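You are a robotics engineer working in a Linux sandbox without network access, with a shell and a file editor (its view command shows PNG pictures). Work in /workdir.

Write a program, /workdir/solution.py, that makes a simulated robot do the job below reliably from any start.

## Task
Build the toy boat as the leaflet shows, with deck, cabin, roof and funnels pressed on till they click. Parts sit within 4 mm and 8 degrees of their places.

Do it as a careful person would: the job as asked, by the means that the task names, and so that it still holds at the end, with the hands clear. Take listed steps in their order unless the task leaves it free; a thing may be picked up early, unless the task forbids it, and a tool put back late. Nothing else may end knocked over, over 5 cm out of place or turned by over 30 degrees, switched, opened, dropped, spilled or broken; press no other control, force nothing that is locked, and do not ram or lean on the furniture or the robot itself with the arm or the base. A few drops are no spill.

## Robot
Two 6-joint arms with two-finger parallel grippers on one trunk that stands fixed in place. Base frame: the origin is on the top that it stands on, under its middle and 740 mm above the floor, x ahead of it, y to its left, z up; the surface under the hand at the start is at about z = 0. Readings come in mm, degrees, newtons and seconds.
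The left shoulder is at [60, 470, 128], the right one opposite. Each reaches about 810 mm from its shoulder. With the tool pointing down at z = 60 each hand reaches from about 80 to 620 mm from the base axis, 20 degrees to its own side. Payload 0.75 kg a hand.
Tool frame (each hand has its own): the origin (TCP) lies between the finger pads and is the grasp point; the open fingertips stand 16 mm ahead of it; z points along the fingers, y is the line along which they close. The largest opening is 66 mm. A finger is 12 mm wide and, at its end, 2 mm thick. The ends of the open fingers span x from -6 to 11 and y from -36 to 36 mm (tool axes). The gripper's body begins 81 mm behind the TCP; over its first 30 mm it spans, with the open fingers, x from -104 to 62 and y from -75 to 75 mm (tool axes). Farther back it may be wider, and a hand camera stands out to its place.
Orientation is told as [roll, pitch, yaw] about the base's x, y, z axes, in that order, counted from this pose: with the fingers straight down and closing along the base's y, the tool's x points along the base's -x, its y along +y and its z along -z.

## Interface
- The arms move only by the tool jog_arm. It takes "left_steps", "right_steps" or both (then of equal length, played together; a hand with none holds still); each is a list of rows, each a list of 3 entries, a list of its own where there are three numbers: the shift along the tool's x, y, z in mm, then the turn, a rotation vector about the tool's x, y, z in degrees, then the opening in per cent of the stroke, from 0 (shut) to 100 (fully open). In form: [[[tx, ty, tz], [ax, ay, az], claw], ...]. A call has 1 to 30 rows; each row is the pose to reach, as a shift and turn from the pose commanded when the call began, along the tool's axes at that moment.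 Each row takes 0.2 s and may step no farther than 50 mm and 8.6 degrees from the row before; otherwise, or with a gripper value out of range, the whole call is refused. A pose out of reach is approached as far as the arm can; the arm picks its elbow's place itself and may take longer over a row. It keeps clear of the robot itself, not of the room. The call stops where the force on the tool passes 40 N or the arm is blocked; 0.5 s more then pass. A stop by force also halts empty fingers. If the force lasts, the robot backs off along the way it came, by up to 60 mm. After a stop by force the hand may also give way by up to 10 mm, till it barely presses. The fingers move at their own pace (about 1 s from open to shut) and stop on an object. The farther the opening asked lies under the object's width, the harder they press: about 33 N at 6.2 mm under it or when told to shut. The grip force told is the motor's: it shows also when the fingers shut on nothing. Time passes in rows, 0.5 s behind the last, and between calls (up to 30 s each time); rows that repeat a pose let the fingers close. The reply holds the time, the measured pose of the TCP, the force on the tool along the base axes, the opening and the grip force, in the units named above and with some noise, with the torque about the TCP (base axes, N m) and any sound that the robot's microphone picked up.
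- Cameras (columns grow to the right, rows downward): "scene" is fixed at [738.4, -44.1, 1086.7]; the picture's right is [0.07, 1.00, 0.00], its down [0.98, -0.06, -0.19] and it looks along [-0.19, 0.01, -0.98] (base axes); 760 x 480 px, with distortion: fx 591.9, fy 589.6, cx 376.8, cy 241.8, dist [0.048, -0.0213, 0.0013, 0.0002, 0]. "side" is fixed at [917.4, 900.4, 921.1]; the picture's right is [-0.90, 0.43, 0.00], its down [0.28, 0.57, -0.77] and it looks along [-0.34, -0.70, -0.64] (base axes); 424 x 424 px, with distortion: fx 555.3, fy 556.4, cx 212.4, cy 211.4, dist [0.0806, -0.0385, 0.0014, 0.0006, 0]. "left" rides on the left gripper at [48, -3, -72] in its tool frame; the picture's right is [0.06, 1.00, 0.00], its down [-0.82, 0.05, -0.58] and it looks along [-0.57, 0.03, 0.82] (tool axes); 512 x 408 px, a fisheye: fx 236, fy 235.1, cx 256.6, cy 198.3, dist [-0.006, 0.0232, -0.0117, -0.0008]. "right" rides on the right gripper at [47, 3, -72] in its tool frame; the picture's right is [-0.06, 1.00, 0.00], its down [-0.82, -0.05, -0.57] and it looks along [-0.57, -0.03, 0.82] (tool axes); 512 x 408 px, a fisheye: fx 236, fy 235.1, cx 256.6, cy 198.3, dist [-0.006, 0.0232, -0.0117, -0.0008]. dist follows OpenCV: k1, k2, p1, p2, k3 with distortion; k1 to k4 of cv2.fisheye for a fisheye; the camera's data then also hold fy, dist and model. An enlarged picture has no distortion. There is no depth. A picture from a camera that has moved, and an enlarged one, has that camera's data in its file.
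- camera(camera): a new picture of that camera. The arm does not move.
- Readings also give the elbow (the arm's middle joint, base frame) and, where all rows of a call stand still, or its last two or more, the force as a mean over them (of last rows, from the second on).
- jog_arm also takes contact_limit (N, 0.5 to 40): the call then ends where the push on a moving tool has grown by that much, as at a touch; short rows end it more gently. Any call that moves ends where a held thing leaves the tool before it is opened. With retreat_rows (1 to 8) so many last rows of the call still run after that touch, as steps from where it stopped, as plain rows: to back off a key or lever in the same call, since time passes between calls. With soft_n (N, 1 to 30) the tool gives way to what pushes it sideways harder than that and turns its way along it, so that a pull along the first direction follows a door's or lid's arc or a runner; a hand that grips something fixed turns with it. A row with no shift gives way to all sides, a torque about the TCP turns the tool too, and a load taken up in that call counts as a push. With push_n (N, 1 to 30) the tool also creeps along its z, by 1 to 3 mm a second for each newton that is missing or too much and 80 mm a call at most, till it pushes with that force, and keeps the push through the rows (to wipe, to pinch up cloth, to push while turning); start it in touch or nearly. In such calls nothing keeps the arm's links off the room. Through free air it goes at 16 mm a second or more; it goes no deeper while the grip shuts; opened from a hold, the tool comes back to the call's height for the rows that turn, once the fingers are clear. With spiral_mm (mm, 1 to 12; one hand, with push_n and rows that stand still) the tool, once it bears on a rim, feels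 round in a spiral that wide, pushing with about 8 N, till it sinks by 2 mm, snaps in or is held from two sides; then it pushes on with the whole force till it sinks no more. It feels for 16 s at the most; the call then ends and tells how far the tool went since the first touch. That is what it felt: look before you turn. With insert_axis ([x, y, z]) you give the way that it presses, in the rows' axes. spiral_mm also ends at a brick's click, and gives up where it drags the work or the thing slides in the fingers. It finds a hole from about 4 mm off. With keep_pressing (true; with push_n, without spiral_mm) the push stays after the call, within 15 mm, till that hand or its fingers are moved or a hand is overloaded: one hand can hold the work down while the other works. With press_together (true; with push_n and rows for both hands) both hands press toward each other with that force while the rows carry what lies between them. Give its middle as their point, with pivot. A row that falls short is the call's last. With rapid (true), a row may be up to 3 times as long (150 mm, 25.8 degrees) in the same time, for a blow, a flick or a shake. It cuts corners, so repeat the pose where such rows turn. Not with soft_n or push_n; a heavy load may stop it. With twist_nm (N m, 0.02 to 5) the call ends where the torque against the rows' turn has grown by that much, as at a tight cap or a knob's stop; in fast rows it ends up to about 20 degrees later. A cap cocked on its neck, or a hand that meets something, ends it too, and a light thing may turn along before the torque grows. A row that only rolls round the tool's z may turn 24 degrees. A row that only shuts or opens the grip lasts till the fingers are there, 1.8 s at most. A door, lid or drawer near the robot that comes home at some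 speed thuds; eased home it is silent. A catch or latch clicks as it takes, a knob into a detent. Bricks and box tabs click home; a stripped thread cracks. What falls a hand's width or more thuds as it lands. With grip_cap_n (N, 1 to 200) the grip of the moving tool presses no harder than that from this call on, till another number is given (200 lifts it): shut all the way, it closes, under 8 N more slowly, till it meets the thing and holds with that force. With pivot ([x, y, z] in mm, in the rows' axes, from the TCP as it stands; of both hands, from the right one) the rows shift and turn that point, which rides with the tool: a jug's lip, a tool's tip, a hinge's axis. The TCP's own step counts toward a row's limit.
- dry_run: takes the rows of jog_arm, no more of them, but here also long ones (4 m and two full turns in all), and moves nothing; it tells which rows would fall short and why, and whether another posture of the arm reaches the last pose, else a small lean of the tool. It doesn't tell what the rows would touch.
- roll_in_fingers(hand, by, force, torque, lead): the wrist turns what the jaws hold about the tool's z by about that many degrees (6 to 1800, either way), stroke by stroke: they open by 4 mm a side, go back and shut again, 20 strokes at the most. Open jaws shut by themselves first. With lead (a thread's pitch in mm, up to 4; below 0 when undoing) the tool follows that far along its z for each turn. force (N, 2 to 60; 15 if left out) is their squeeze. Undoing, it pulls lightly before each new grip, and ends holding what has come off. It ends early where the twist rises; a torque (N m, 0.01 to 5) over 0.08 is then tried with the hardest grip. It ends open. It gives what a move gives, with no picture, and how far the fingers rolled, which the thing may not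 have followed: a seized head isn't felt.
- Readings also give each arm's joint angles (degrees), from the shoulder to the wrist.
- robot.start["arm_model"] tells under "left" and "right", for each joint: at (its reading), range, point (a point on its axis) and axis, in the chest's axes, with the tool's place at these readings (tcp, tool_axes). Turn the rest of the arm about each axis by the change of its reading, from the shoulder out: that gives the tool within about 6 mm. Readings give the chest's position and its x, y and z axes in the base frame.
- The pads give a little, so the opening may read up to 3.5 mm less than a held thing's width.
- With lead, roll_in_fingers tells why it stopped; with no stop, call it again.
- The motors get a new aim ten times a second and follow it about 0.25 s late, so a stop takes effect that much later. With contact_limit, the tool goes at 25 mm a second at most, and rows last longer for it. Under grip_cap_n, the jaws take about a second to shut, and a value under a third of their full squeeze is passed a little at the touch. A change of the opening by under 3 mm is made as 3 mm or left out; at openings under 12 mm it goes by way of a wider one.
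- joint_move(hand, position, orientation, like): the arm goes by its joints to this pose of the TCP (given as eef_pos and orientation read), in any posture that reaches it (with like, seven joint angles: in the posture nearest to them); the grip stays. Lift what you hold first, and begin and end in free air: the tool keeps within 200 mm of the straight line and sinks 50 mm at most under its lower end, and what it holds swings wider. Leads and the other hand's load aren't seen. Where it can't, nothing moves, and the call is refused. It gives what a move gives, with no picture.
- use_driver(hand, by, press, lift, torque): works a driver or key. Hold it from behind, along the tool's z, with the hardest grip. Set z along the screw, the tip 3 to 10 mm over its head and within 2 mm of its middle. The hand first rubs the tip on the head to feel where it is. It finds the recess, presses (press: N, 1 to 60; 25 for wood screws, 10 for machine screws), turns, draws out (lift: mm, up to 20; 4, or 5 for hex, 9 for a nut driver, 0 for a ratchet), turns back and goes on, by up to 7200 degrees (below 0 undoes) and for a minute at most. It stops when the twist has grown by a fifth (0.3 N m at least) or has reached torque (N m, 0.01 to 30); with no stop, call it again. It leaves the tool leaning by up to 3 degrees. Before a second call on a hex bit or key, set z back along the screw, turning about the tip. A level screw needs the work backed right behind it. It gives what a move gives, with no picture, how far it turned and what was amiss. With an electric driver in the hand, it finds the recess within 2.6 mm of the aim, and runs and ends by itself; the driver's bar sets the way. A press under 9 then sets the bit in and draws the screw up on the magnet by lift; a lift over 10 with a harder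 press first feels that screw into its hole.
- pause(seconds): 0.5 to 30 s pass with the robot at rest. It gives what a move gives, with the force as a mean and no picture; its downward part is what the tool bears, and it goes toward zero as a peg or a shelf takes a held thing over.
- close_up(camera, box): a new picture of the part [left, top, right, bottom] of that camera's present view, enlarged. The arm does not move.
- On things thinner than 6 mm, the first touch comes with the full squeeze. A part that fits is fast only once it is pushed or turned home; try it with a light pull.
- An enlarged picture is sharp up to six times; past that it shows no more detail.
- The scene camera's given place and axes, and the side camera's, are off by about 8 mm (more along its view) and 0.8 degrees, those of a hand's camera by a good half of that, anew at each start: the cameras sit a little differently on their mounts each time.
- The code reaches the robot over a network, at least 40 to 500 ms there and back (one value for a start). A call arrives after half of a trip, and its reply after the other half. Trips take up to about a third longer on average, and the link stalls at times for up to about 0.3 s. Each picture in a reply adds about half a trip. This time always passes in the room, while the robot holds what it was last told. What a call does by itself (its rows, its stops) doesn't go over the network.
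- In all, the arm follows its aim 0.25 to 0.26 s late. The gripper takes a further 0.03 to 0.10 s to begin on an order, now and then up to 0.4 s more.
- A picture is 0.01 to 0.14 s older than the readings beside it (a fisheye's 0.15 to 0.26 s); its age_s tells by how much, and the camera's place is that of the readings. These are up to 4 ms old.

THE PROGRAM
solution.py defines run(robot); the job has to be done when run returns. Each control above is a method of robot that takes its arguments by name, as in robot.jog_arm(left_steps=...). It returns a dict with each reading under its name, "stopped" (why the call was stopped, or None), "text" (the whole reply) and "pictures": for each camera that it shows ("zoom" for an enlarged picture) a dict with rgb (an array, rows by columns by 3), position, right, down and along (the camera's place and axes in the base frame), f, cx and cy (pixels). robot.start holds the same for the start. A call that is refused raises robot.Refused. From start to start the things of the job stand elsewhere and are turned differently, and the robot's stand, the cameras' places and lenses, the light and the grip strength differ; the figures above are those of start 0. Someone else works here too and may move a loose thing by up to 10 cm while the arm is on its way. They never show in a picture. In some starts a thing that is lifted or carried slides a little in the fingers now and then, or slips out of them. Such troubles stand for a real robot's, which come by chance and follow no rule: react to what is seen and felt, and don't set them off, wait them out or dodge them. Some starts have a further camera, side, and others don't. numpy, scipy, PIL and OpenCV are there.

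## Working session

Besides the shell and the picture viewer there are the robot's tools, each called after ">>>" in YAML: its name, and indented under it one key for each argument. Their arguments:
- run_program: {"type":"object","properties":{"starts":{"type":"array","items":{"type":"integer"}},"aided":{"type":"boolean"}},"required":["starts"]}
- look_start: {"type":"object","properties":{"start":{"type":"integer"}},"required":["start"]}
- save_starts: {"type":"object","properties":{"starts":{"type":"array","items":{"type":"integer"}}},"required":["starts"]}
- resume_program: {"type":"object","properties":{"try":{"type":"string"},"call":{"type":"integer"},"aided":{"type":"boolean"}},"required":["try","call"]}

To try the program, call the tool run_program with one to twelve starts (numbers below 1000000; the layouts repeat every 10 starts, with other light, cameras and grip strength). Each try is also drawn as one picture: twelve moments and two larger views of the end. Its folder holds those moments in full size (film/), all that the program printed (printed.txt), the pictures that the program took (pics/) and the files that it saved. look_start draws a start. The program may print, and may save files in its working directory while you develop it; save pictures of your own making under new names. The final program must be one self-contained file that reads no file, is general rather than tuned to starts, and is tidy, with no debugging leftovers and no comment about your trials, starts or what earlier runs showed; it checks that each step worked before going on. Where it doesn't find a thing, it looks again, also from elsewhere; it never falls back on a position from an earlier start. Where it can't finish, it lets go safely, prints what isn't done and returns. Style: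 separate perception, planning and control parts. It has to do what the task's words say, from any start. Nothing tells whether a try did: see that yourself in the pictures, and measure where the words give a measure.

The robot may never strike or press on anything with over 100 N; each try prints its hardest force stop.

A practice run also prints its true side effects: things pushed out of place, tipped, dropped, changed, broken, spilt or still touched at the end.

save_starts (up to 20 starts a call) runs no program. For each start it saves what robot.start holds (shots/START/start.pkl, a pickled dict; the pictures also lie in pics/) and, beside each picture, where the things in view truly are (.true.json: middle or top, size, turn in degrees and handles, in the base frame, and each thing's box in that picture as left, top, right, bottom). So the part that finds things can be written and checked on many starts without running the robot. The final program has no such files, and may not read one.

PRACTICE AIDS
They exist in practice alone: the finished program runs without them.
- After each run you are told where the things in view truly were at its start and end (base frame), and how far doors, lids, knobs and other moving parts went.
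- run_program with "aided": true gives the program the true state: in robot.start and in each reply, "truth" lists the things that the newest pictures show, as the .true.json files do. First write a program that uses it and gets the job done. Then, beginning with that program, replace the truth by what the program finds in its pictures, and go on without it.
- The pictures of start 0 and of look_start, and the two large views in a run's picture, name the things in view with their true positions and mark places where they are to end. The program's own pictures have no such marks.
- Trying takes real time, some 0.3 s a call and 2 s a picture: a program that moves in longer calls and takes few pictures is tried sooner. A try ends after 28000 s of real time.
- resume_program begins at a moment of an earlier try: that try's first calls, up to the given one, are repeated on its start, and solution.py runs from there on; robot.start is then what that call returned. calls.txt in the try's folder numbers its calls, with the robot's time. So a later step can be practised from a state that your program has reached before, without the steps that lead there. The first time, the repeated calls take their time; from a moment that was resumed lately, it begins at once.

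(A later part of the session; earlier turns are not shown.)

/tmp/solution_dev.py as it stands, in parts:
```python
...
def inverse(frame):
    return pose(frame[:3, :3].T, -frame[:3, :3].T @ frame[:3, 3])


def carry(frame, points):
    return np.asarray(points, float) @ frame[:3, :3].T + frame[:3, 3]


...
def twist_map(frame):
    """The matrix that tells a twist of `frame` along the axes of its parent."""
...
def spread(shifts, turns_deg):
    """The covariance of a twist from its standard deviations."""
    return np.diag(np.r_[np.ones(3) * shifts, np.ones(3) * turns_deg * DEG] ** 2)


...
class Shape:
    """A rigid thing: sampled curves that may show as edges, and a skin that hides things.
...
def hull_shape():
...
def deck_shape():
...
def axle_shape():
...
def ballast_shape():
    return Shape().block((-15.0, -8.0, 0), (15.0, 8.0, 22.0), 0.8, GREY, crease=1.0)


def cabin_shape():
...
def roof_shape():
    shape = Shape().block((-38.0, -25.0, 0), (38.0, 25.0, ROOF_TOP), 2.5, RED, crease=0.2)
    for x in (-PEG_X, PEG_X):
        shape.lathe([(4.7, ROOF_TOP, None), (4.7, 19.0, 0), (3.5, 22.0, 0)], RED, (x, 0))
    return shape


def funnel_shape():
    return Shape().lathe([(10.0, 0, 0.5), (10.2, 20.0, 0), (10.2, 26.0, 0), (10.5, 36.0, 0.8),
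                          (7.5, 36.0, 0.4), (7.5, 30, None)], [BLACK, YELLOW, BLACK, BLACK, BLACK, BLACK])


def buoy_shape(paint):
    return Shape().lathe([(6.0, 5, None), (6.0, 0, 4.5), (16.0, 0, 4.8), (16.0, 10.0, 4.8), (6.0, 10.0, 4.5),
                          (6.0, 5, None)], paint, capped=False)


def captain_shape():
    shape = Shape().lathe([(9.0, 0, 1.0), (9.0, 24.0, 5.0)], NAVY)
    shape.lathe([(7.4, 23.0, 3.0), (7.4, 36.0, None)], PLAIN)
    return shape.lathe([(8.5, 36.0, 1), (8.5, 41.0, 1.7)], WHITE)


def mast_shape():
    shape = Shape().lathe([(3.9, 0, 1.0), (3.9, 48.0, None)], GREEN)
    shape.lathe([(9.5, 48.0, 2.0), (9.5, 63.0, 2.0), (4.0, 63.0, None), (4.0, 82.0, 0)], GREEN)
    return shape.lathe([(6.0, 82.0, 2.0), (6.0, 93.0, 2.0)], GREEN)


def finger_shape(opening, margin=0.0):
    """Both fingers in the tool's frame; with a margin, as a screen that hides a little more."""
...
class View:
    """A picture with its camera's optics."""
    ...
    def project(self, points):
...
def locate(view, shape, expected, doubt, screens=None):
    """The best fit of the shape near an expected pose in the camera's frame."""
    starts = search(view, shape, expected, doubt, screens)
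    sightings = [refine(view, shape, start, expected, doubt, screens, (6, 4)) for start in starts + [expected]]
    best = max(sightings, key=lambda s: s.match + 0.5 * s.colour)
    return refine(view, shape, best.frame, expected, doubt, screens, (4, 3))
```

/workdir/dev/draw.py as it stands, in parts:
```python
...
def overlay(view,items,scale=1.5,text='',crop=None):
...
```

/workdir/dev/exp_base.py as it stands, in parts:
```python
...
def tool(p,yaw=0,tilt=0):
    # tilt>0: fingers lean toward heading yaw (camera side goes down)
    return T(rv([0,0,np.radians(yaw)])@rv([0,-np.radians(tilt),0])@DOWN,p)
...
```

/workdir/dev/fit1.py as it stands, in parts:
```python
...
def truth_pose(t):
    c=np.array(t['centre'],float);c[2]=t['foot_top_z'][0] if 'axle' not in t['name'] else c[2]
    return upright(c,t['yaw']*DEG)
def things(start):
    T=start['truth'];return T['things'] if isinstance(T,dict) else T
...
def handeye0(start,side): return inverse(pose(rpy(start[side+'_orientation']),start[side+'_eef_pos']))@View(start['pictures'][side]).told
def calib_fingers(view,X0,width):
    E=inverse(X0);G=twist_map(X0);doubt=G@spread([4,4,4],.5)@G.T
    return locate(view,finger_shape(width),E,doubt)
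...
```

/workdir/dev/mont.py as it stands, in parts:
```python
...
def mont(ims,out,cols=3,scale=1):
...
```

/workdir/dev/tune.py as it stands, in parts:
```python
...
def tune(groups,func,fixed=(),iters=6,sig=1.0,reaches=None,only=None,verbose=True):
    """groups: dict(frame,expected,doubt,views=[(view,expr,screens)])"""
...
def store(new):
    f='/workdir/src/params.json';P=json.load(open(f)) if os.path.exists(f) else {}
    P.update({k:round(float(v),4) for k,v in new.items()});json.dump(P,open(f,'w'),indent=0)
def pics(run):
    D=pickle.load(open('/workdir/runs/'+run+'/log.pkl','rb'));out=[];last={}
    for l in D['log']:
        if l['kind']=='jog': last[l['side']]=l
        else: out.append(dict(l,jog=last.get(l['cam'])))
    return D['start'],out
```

View /workdir/v/a.png

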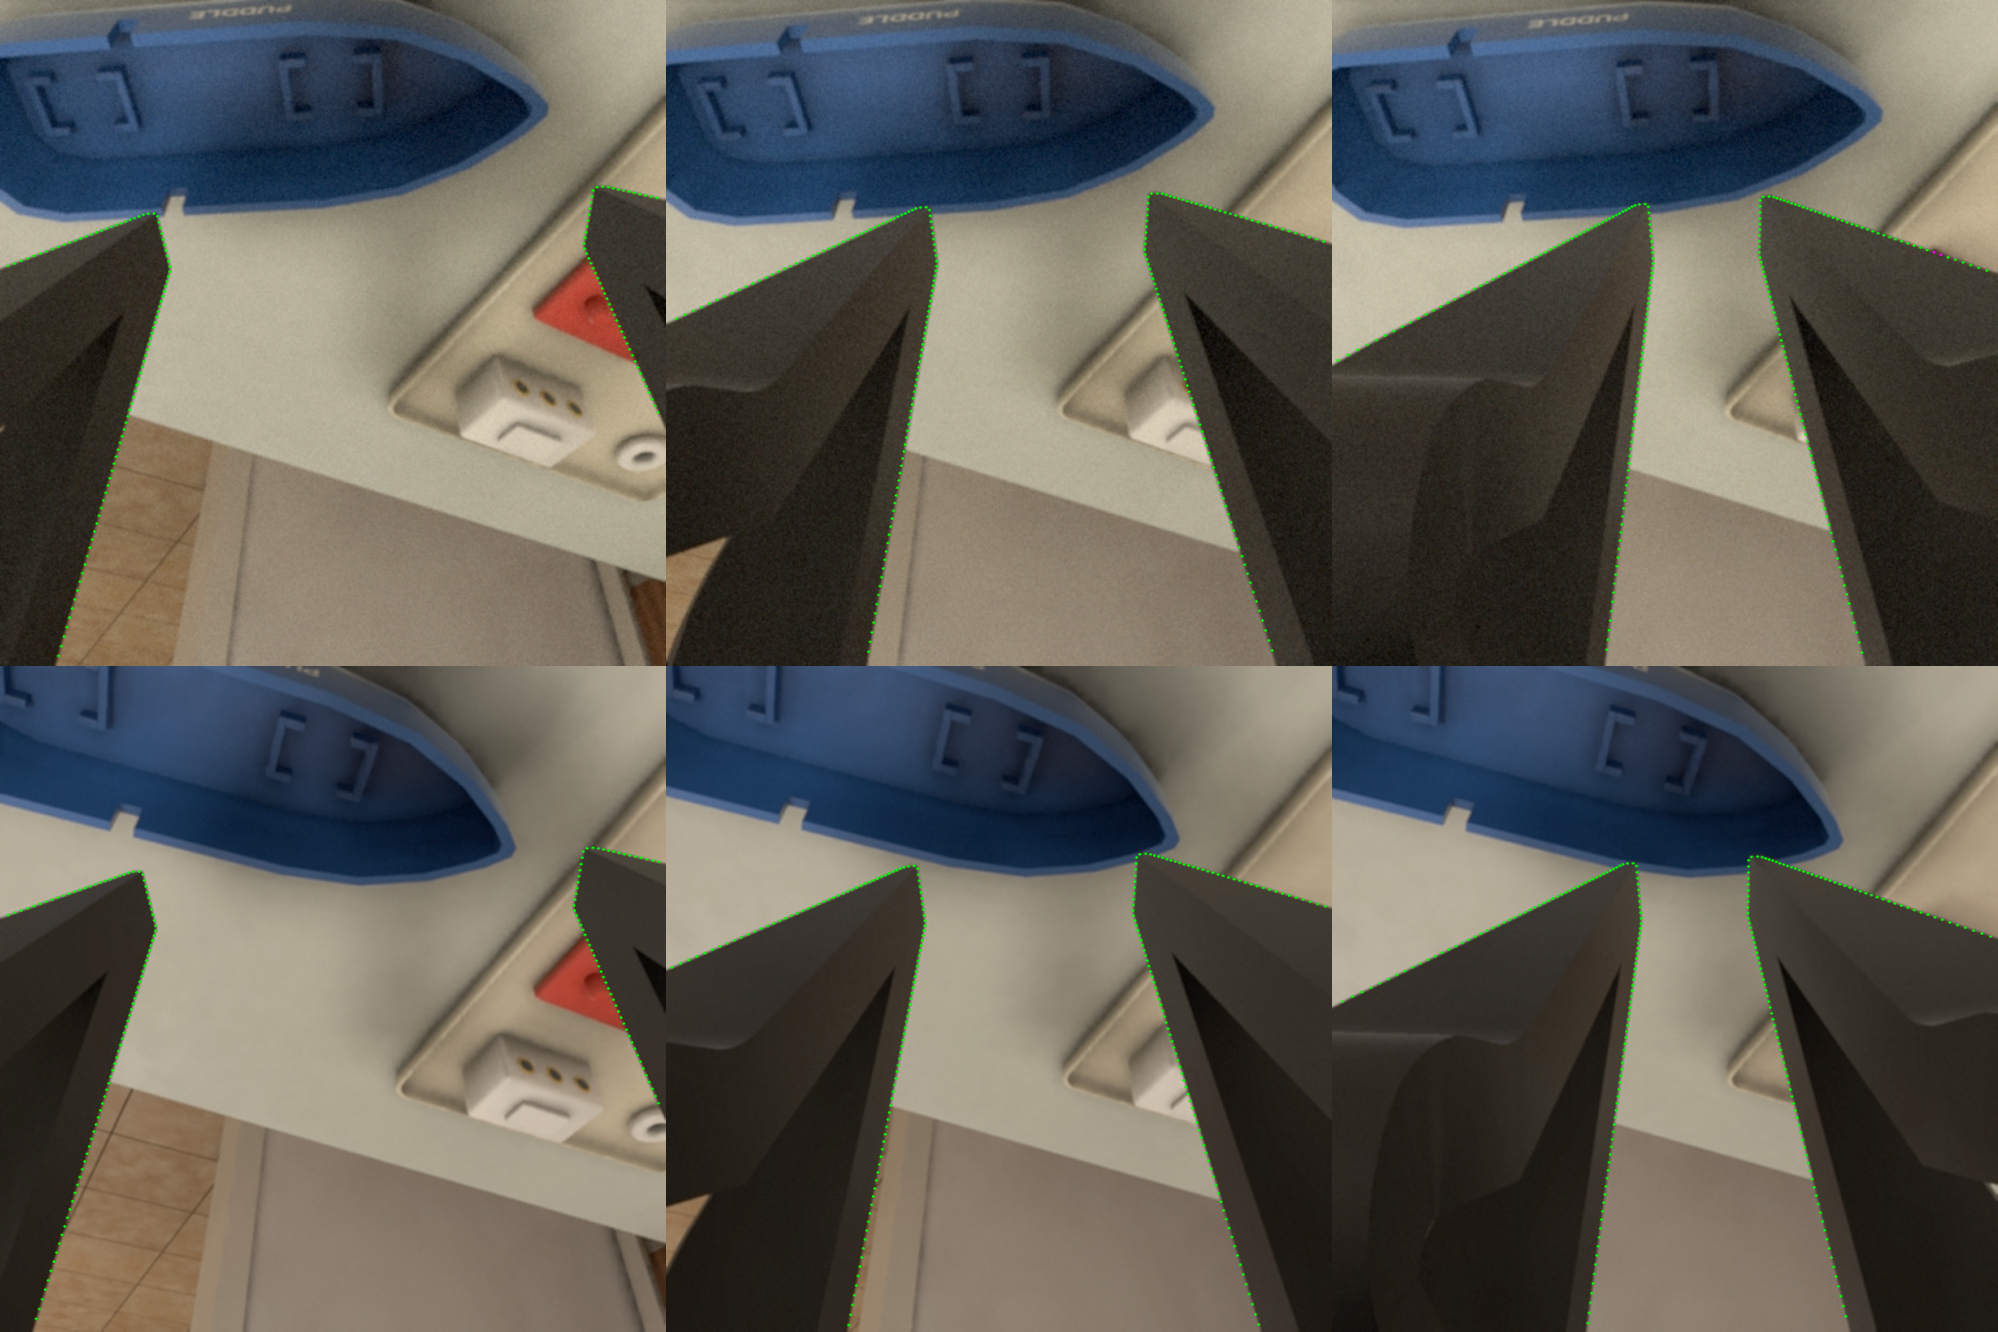

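```bash
cd /workdir; python dev/t_fing.py store | tail -1; cat > dev/t_part.py <<'EOF'
from tune import *
EX_={'boat hull':'hull_shape()','boat deck':'deck_shape()','paddle wheel axle':'axle_shape()','ballast weight':'ballast_shape()','boat cabin':'cabin_shape()','cabin roof':'roof_shape()','boat funnel':'funnel_shape()','white lifebuoy':'buoy_shape(WHITE)','orange lifebuoy':'buoy_shape(ORANGE)','toy captain':'captain_shape()','boat mast':'mast_shape()'}
ROUND=('boat funnel','white lifebuoy','orange lifebuoy','toy captain','boat mast')
def groups_for(name,runs=('005_start4','005_start7'),cams=('left','right','scene','side')):
    G=[];shape=eval(EX_[name])
    for run in runs:
        st,P=pics(run);t=[t for t in things(st) if t['name']==name][0];W=truth_pose(t);HE={}
        for side in('left','right'):
            X0=handeye0(st,side);HE[side]=(X0,inverse(calib_fingers(View(st['pictures'][side]),X0,66).frame))
        for i,p in enumerate(P):
            if p['tag']!=name or not p['box'] or p['cam'] not in cams: continue
            v=View(p['pic']);views=[(v,EX_[name],None)]
            if p['cam'] in HE:
                X0,X=HE[p['cam']];tool=v.told@inverse(X0);cam=tool@X
                scr=Shape().add(finger_shape(66,1.5),inverse(X))
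                views=[(v,EX_[name],scr),(View(P[i-1]['pic']),EX_[name],scr)]
                M=twist_map(inverse(W)@tool);doubt=M@spread(5,2.5)@M.T+spread(1,.5)
            else:
                cam=v.told;M=twist_map(inverse(W)@cam);doubt=M@spread(8,.6)@M.T+spread(1,.5);scr=None
            if name=='paddle wheel axle': doubt[3,:]=doubt[:,3]=0;doubt[3,3]=1e-6
            if name in ROUND: doubt[5,:]=doubt[:,5]=0;doubt[5,5]=1e-6
            E=inverse(cam)@W;s=locate(v,shape,E,doubt,scr)
            G.append(dict(expected=E,doubt=doubt,frame=s.frame,views=views,tag='%s %d %.2f %.2f'%(run[-1],i,s.match,s.colour),s=[s]))
    return G
def show(G,crop=None,cols=4,scale=1.0,out='v/a.png'):
    mont([overlay(g['views'][0][0],[g['s'][0]],scale,g['tag']+' > %.2f'%g['s'][0].match,crop) for g in G],out,cols)
if __name__=='__main__':
    name=[n for n in EX_ if sys.argv[1] in n][0];G=groups_for(name)
    if len(sys.argv)>2:
        fixed=sys.argv[2].split(',')
        new=tune([g for g in G if g['s'][0].match>.35],EX_[name].split('(')[0],fixed,iters=8,sig=2,reaches=[8,8,6,6,5,4,4,3])
        if 'store' in sys.argv: store(new)
    show(G,512)
EOF
python dev/t_part.py hull x
```

```text
 [-0.43 -6.02 -2.87 -0.18 -0.12 -0.26]] [-0.58 -0.22 -1.46 -0.03  0.09  0.06] [3.59 3.51 4.24 0.23 0.29 0.25]
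0 match 0.891 step 1.72
1 match 0.894 step 0.31
2 match 0.875 step 0.23
3 match 0.876 step 0.16
4 match 0.862 step 0.22
5 match 0.841 step 0.39
6 match 0.846 step 0.45
7 match 0.846 step 0.48
h_y0 17.50>17.93(0.19)  h_x1 -97.00>-97.10(0.16)  h_y1 30.00>29.84(0.11)  h_x2 -80.00>-80.30(0.26)  h_y2 35.00>34.98(0.03)  h_x3 25.00>25.15(0.43)  h_x4 55.00>55.13(0.33)  h_y4 31.00>30.98(0.09)  h_x5 80.00>80.13(0.41)  h_y5 21.00>20.97(0.21)  h_x6 97.00>98.13(0.54)  h_y6 9.50>8.98(0.40)  h_y7 2.00>1.88(0.22)  i_x0 -101.00>-100.18(0.07)  i_y0 16.00>15.90(0.20)  i_x1 -94.00>-92.91(0.18)  i_y1 26.50>26.37(0.12)  i_x2 -79.50>-77.23(0.30)  i_y2 31.00>30.88(0.03)  i_x3 25.00>24.99(0.50)  i_x4 54.00>53.61(0.44)  i_y4 27.00>27.34(0.11)  i_x5 78.00>76.67(0.51)  i_y5 17.50>18.45(0.27)  i_x6 94.00>92.96(0.58)  i_y6 6.50>7.93(0.42)  i_x7 99.00>99.31(0.20)  i_y7 1.00>1.64(0.25)  k_sx 0.95>0.93(0.00)  k_sy 0.82>0.85(0.00)  f_sx 0.95>0.95(0.04)  f_sy 0.78>0.78(0.04)  k_z 14.00>15.28(0.23)  n_w 4.00>3.94(0.04)  n_z 26.00>26.00(2.00)  b_in 15.70>15.74(0.04)  b_out 18.20>17.28(0.03)  b_arm 9.00>8.93(0.06)  b_yo 11.20>11.96(0.03)  b_yi 8.70>9.06(0.04)  b_z 10.00>10.89(0.09)  FLOOR 4.00>4.00(2.00)  NOTCH -35.00>-34.96(0.08)  POCK0 -68.00>-67.25(0.06)  POCK1 30.00>29.98(0.09)
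```

View /workdir/v/a.png

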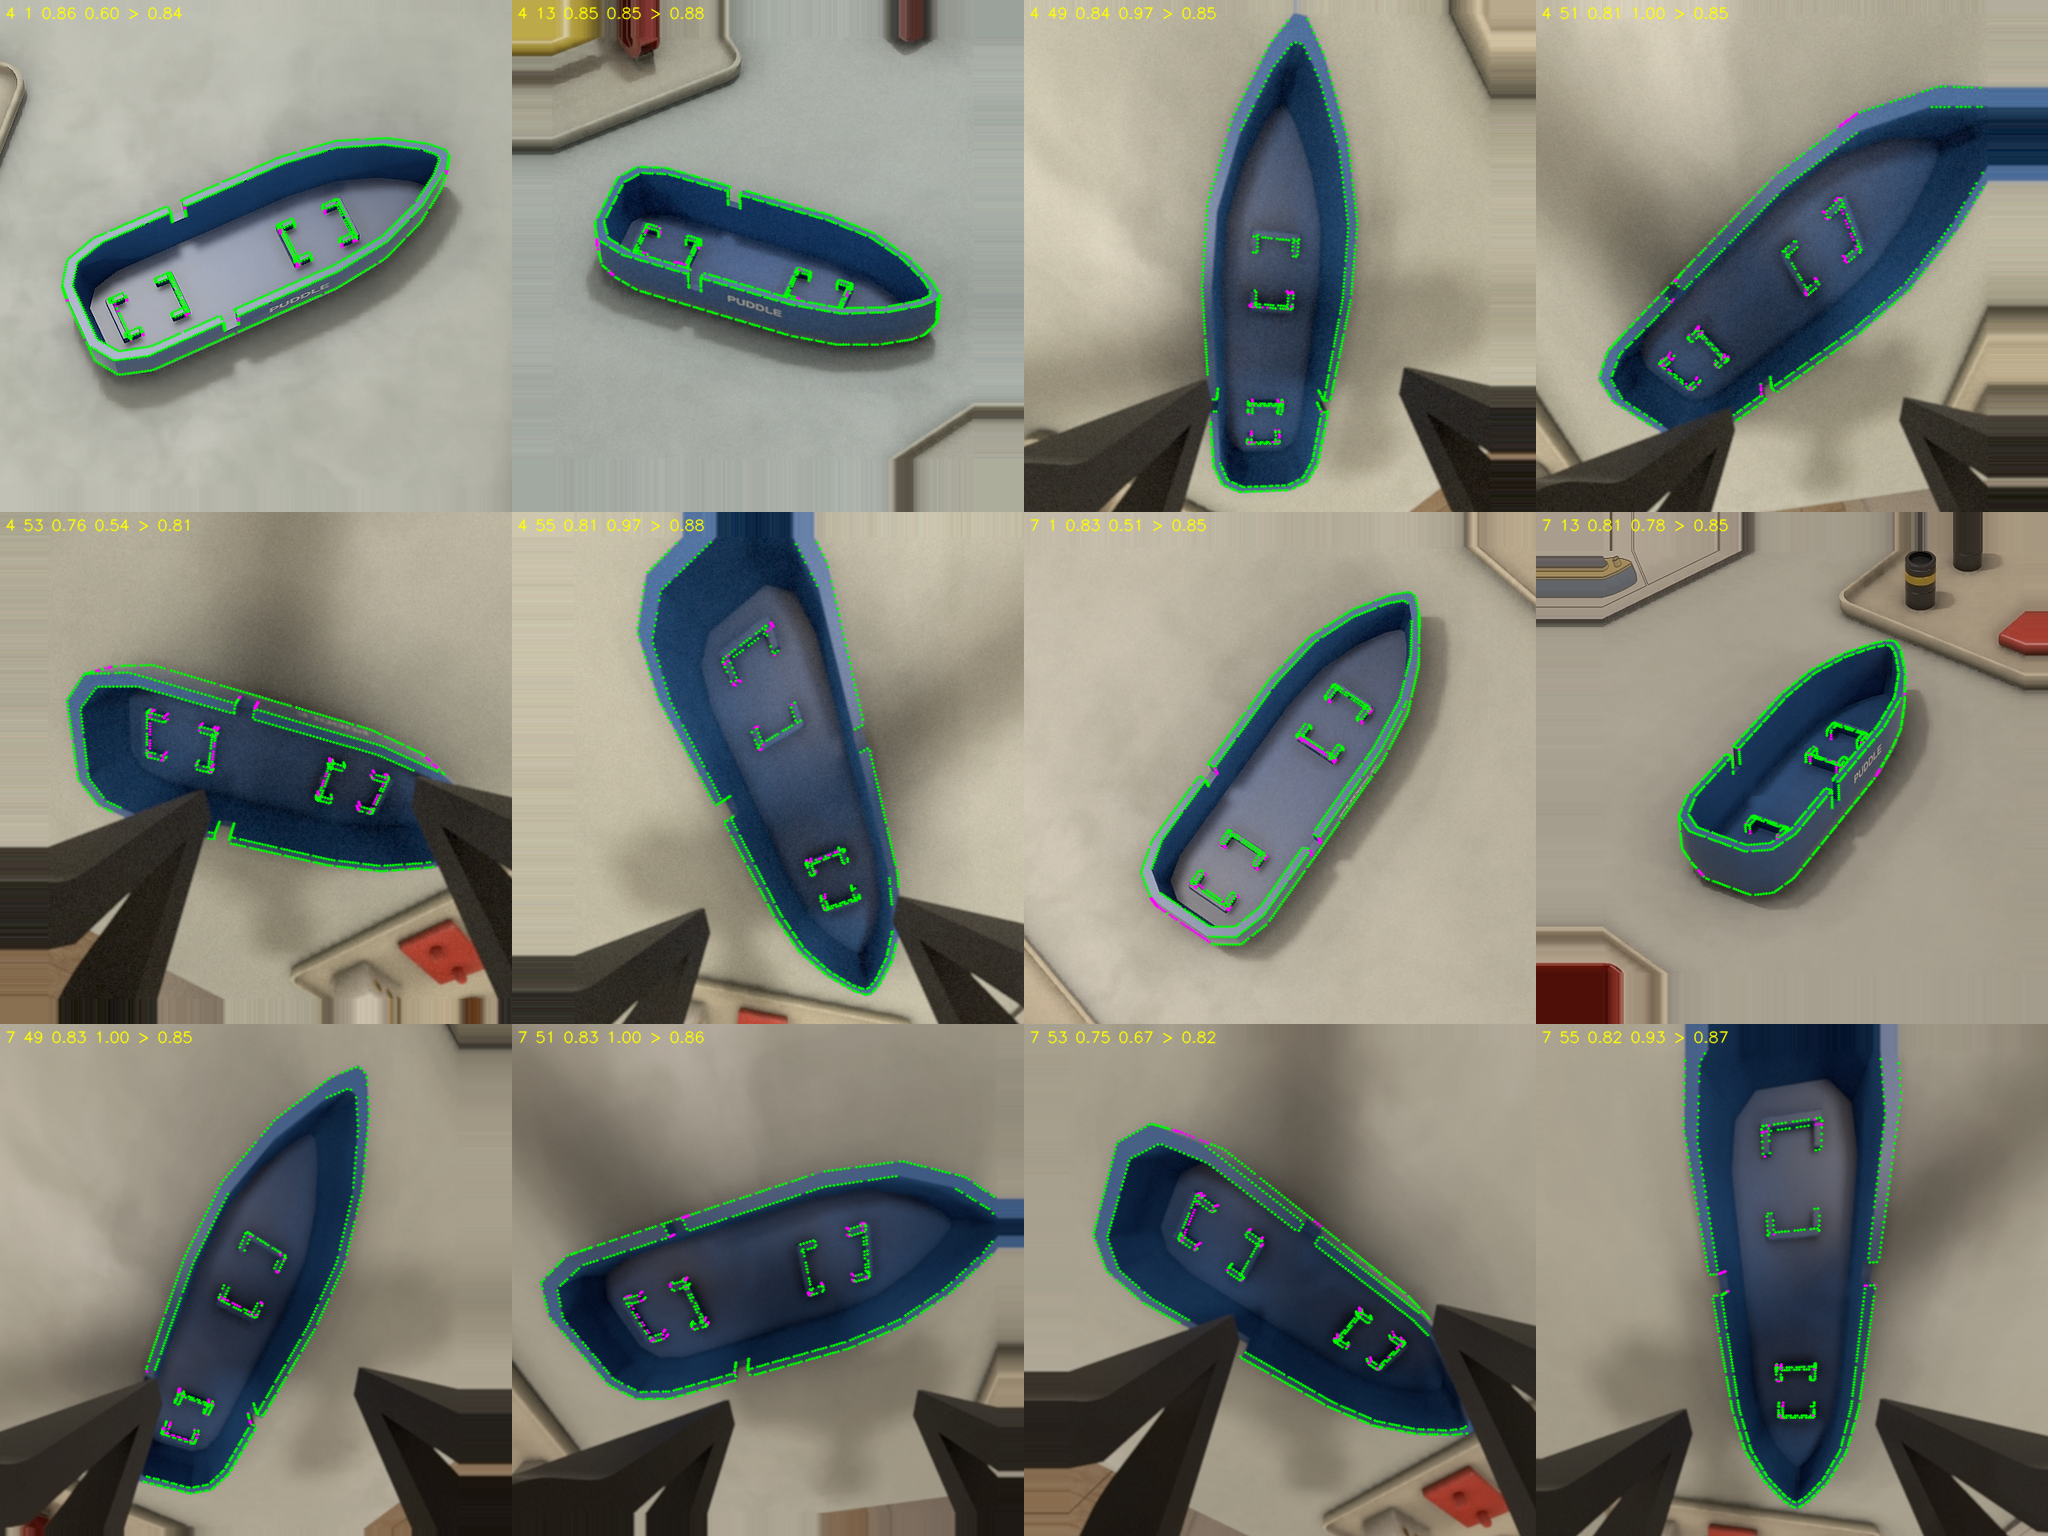

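```bash
cd /workdir; python - <<'EOF'
import sys;sys.path.insert(0,'dev')
from tune import store
store(dict(h_y0=18,h_x1=-97,h_y1=30,h_x2=-80,h_y2=35,h_x3=25,h_x4=55,h_y4=31,h_x5=80,h_y5=21,h_x6=98,h_y6=9,h_y7=2,POCK0=-70,b_in=15.8,b_out=18.8,b_yo=12,b_yi=9,b_z=11))
EOF
python dev/t_part.py hull h_y0,h_x1,h_y1,h_x2,h_y2,h_x3,h_x4,h_y4,h_x5,h_y5,h_x6,h_y6,h_y7 store | tail -1; python - <<'EOF'
import sys;sys.path.insert(0,'/workdir/dev')
from t_part import *
G=groups_for('boat hull')
ims=[]
for k in (0,1,6,9):
    g=G[k];v=g['views'][0][0]
    for x in (-55,30):
      for it in ([],[g['s'][0]]):
        im=overlay(v,it,3);c=v.project(carry(g['frame'],[x,0,15]))*3
        ims.append(cv2.getRectSubPix(im,(450,400),tuple(map(float,c.round()+.5))))
mont(ims,'v/a.png',4)
EOF
```

```text
i_x0 -101.00>-100.21(0.06)  i_y0 16.00>15.88(0.20)  i_x1 -94.00>-92.98(0.18)  i_y1 26.50>26.39(0.12)  i_x2 -79.50>-77.28(0.30)  i_y2 31.00>30.90(0.02)  i_x3 25.00>24.87(0.49)  i_x4 54.00>53.61(0.41)  i_y4 27.00>27.33(0.10)  i_x5 78.00>76.71(0.49)  i_y5 17.50>18.39(0.25)  i_x6 94.00>93.19(0.57)  i_y6 6.50>7.75(0.42)  i_x7 99.00>99.32(0.15)  i_y7 1.00>1.62(0.25)  k_sx 0.95>0.93(0.00)  k_sy 0.82>0.85(0.00)  f_sx 0.95>0.95(0.04)  f_sy 0.78>0.78(0.04)  k_z 14.00>16.71(0.23)  n_w 4.00>3.96(0.04)  n_z 26.00>26.00(2.00)  b_in 15.80>16.10(0.03)  b_out 18.80>18.92(0.03)  b_arm 9.00>9.12(0.05)  b_yo 12.00>11.87(0.03)  b_yi 9.00>9.03(0.04)  b_z 11.00>11.89(0.08)  FLOOR 4.00>4.00(2.00)  NOTCH -35.00>-35.10(0.07)  POCK0 -70.00>-68.16(0.05)  POCK1 30.00>30.03(0.05)
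```

View /workdir/v/a.png

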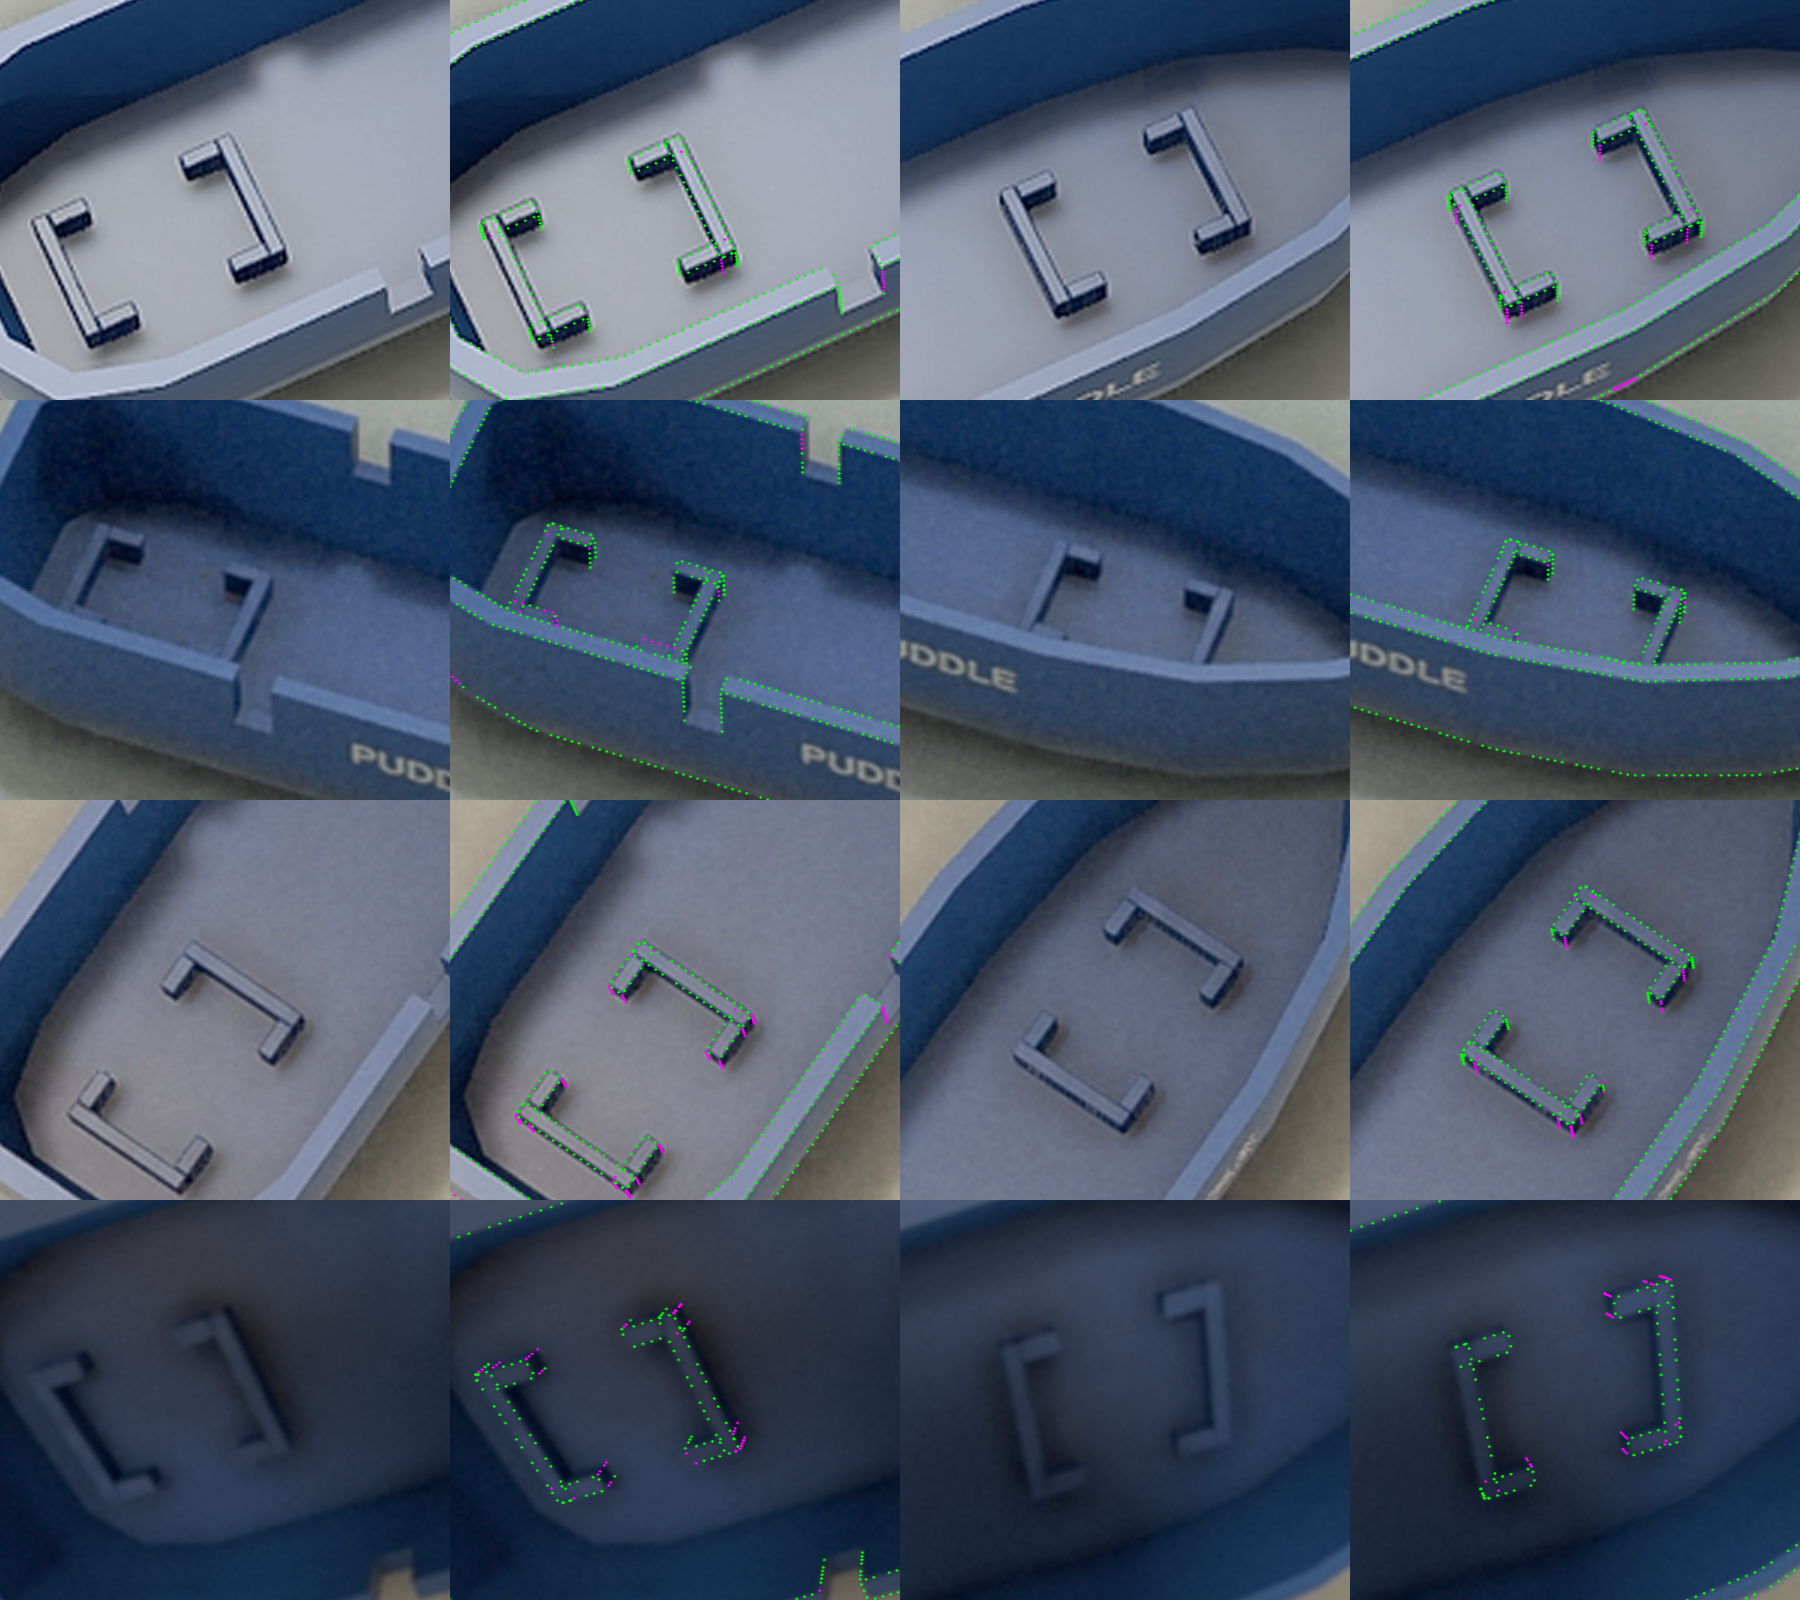

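```bash
cd /workdir; python - <<'EOF'
import sys;sys.path.insert(0,'dev')
from tune import store
store(dict(POCK0=-68,POCK1=30,NOTCH=-35,n_w=4,b_in=16,b_out=19,b_yo=12,b_yi=9,b_arm=9,b_z=12,FLOOR=6,i_y2=31,d_y0=18,d_x6=98,d_y6=9))
EOF
python dev/t_part.py deck d_l,DTOP | tail -2; cp v/a.png v/b.png;  python dev/t_part.py axle w_3 | tail -2
```

```text
7 match 0.895 step 0.81
d_y0 18.00>17.85(0.24)  d_x1 -97.00>-96.98(0.21)  d_y1 30.00>29.82(0.15)  d_x2 -80.00>-80.02(0.39)  d_y2 35.00>34.81(0.03)  d_x3 25.00>24.97(0.46)  d_x4 55.00>55.22(0.36)  d_y4 31.00>30.67(0.10)  d_x5 80.00>80.31(0.45)  d_y5 21.00>20.64(0.22)  d_x6 98.00>98.11(0.54)  d_y6 9.00>8.93(0.40)  d_y7 2.00>2.02(0.21)  d_sx 0.99>0.99(0.01)  d_sy 0.98>0.99(0.03)  d_z0 4.00>4.16(0.66)  d_z1 7.00>7.09(0.64)  d_bx 28.00>27.77(0.08)  d_by 15.00>14.75(0.06)  d_bz 20.00>20.73(0.64)  d_br 1.00>0.35(0.27)  p_r 4.70>4.86(0.06)  p_z 32.00>30.53(0.81)  p_r2 3.50>3.27(0.06)  p_top 35.00>34.59(0.65)  c_ro 12.20>11.88(0.03)  c_z 16.00>16.04(0.64)  c_ri 9.80>9.38(0.03)  s_ro 7.00>7.06(0.03)  s_z 24.00>23.17(0.65)  s_ri 4.50>4.14(0.05)  POST -80.00>-80.79(0.11)  CABX -20.00>-19.90(0.10)  CUP 42.00>41.17(0.12)  SOCK 76.00>75.17(0.14)
7 match 0.830 step 0.00
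a_r 6.00>6.09(0.01)  a_l 28.00>25.88(0.03)  a_rod 3.30>2.93(0.02)  w_0 38.00>37.66(0.02)  w_1 40.00>39.78(0.02)  w_2 51.50>51.49(0.02)  w_ri 19.50>18.75(0.03)  w_ro 26.00>25.50(0.02)
```

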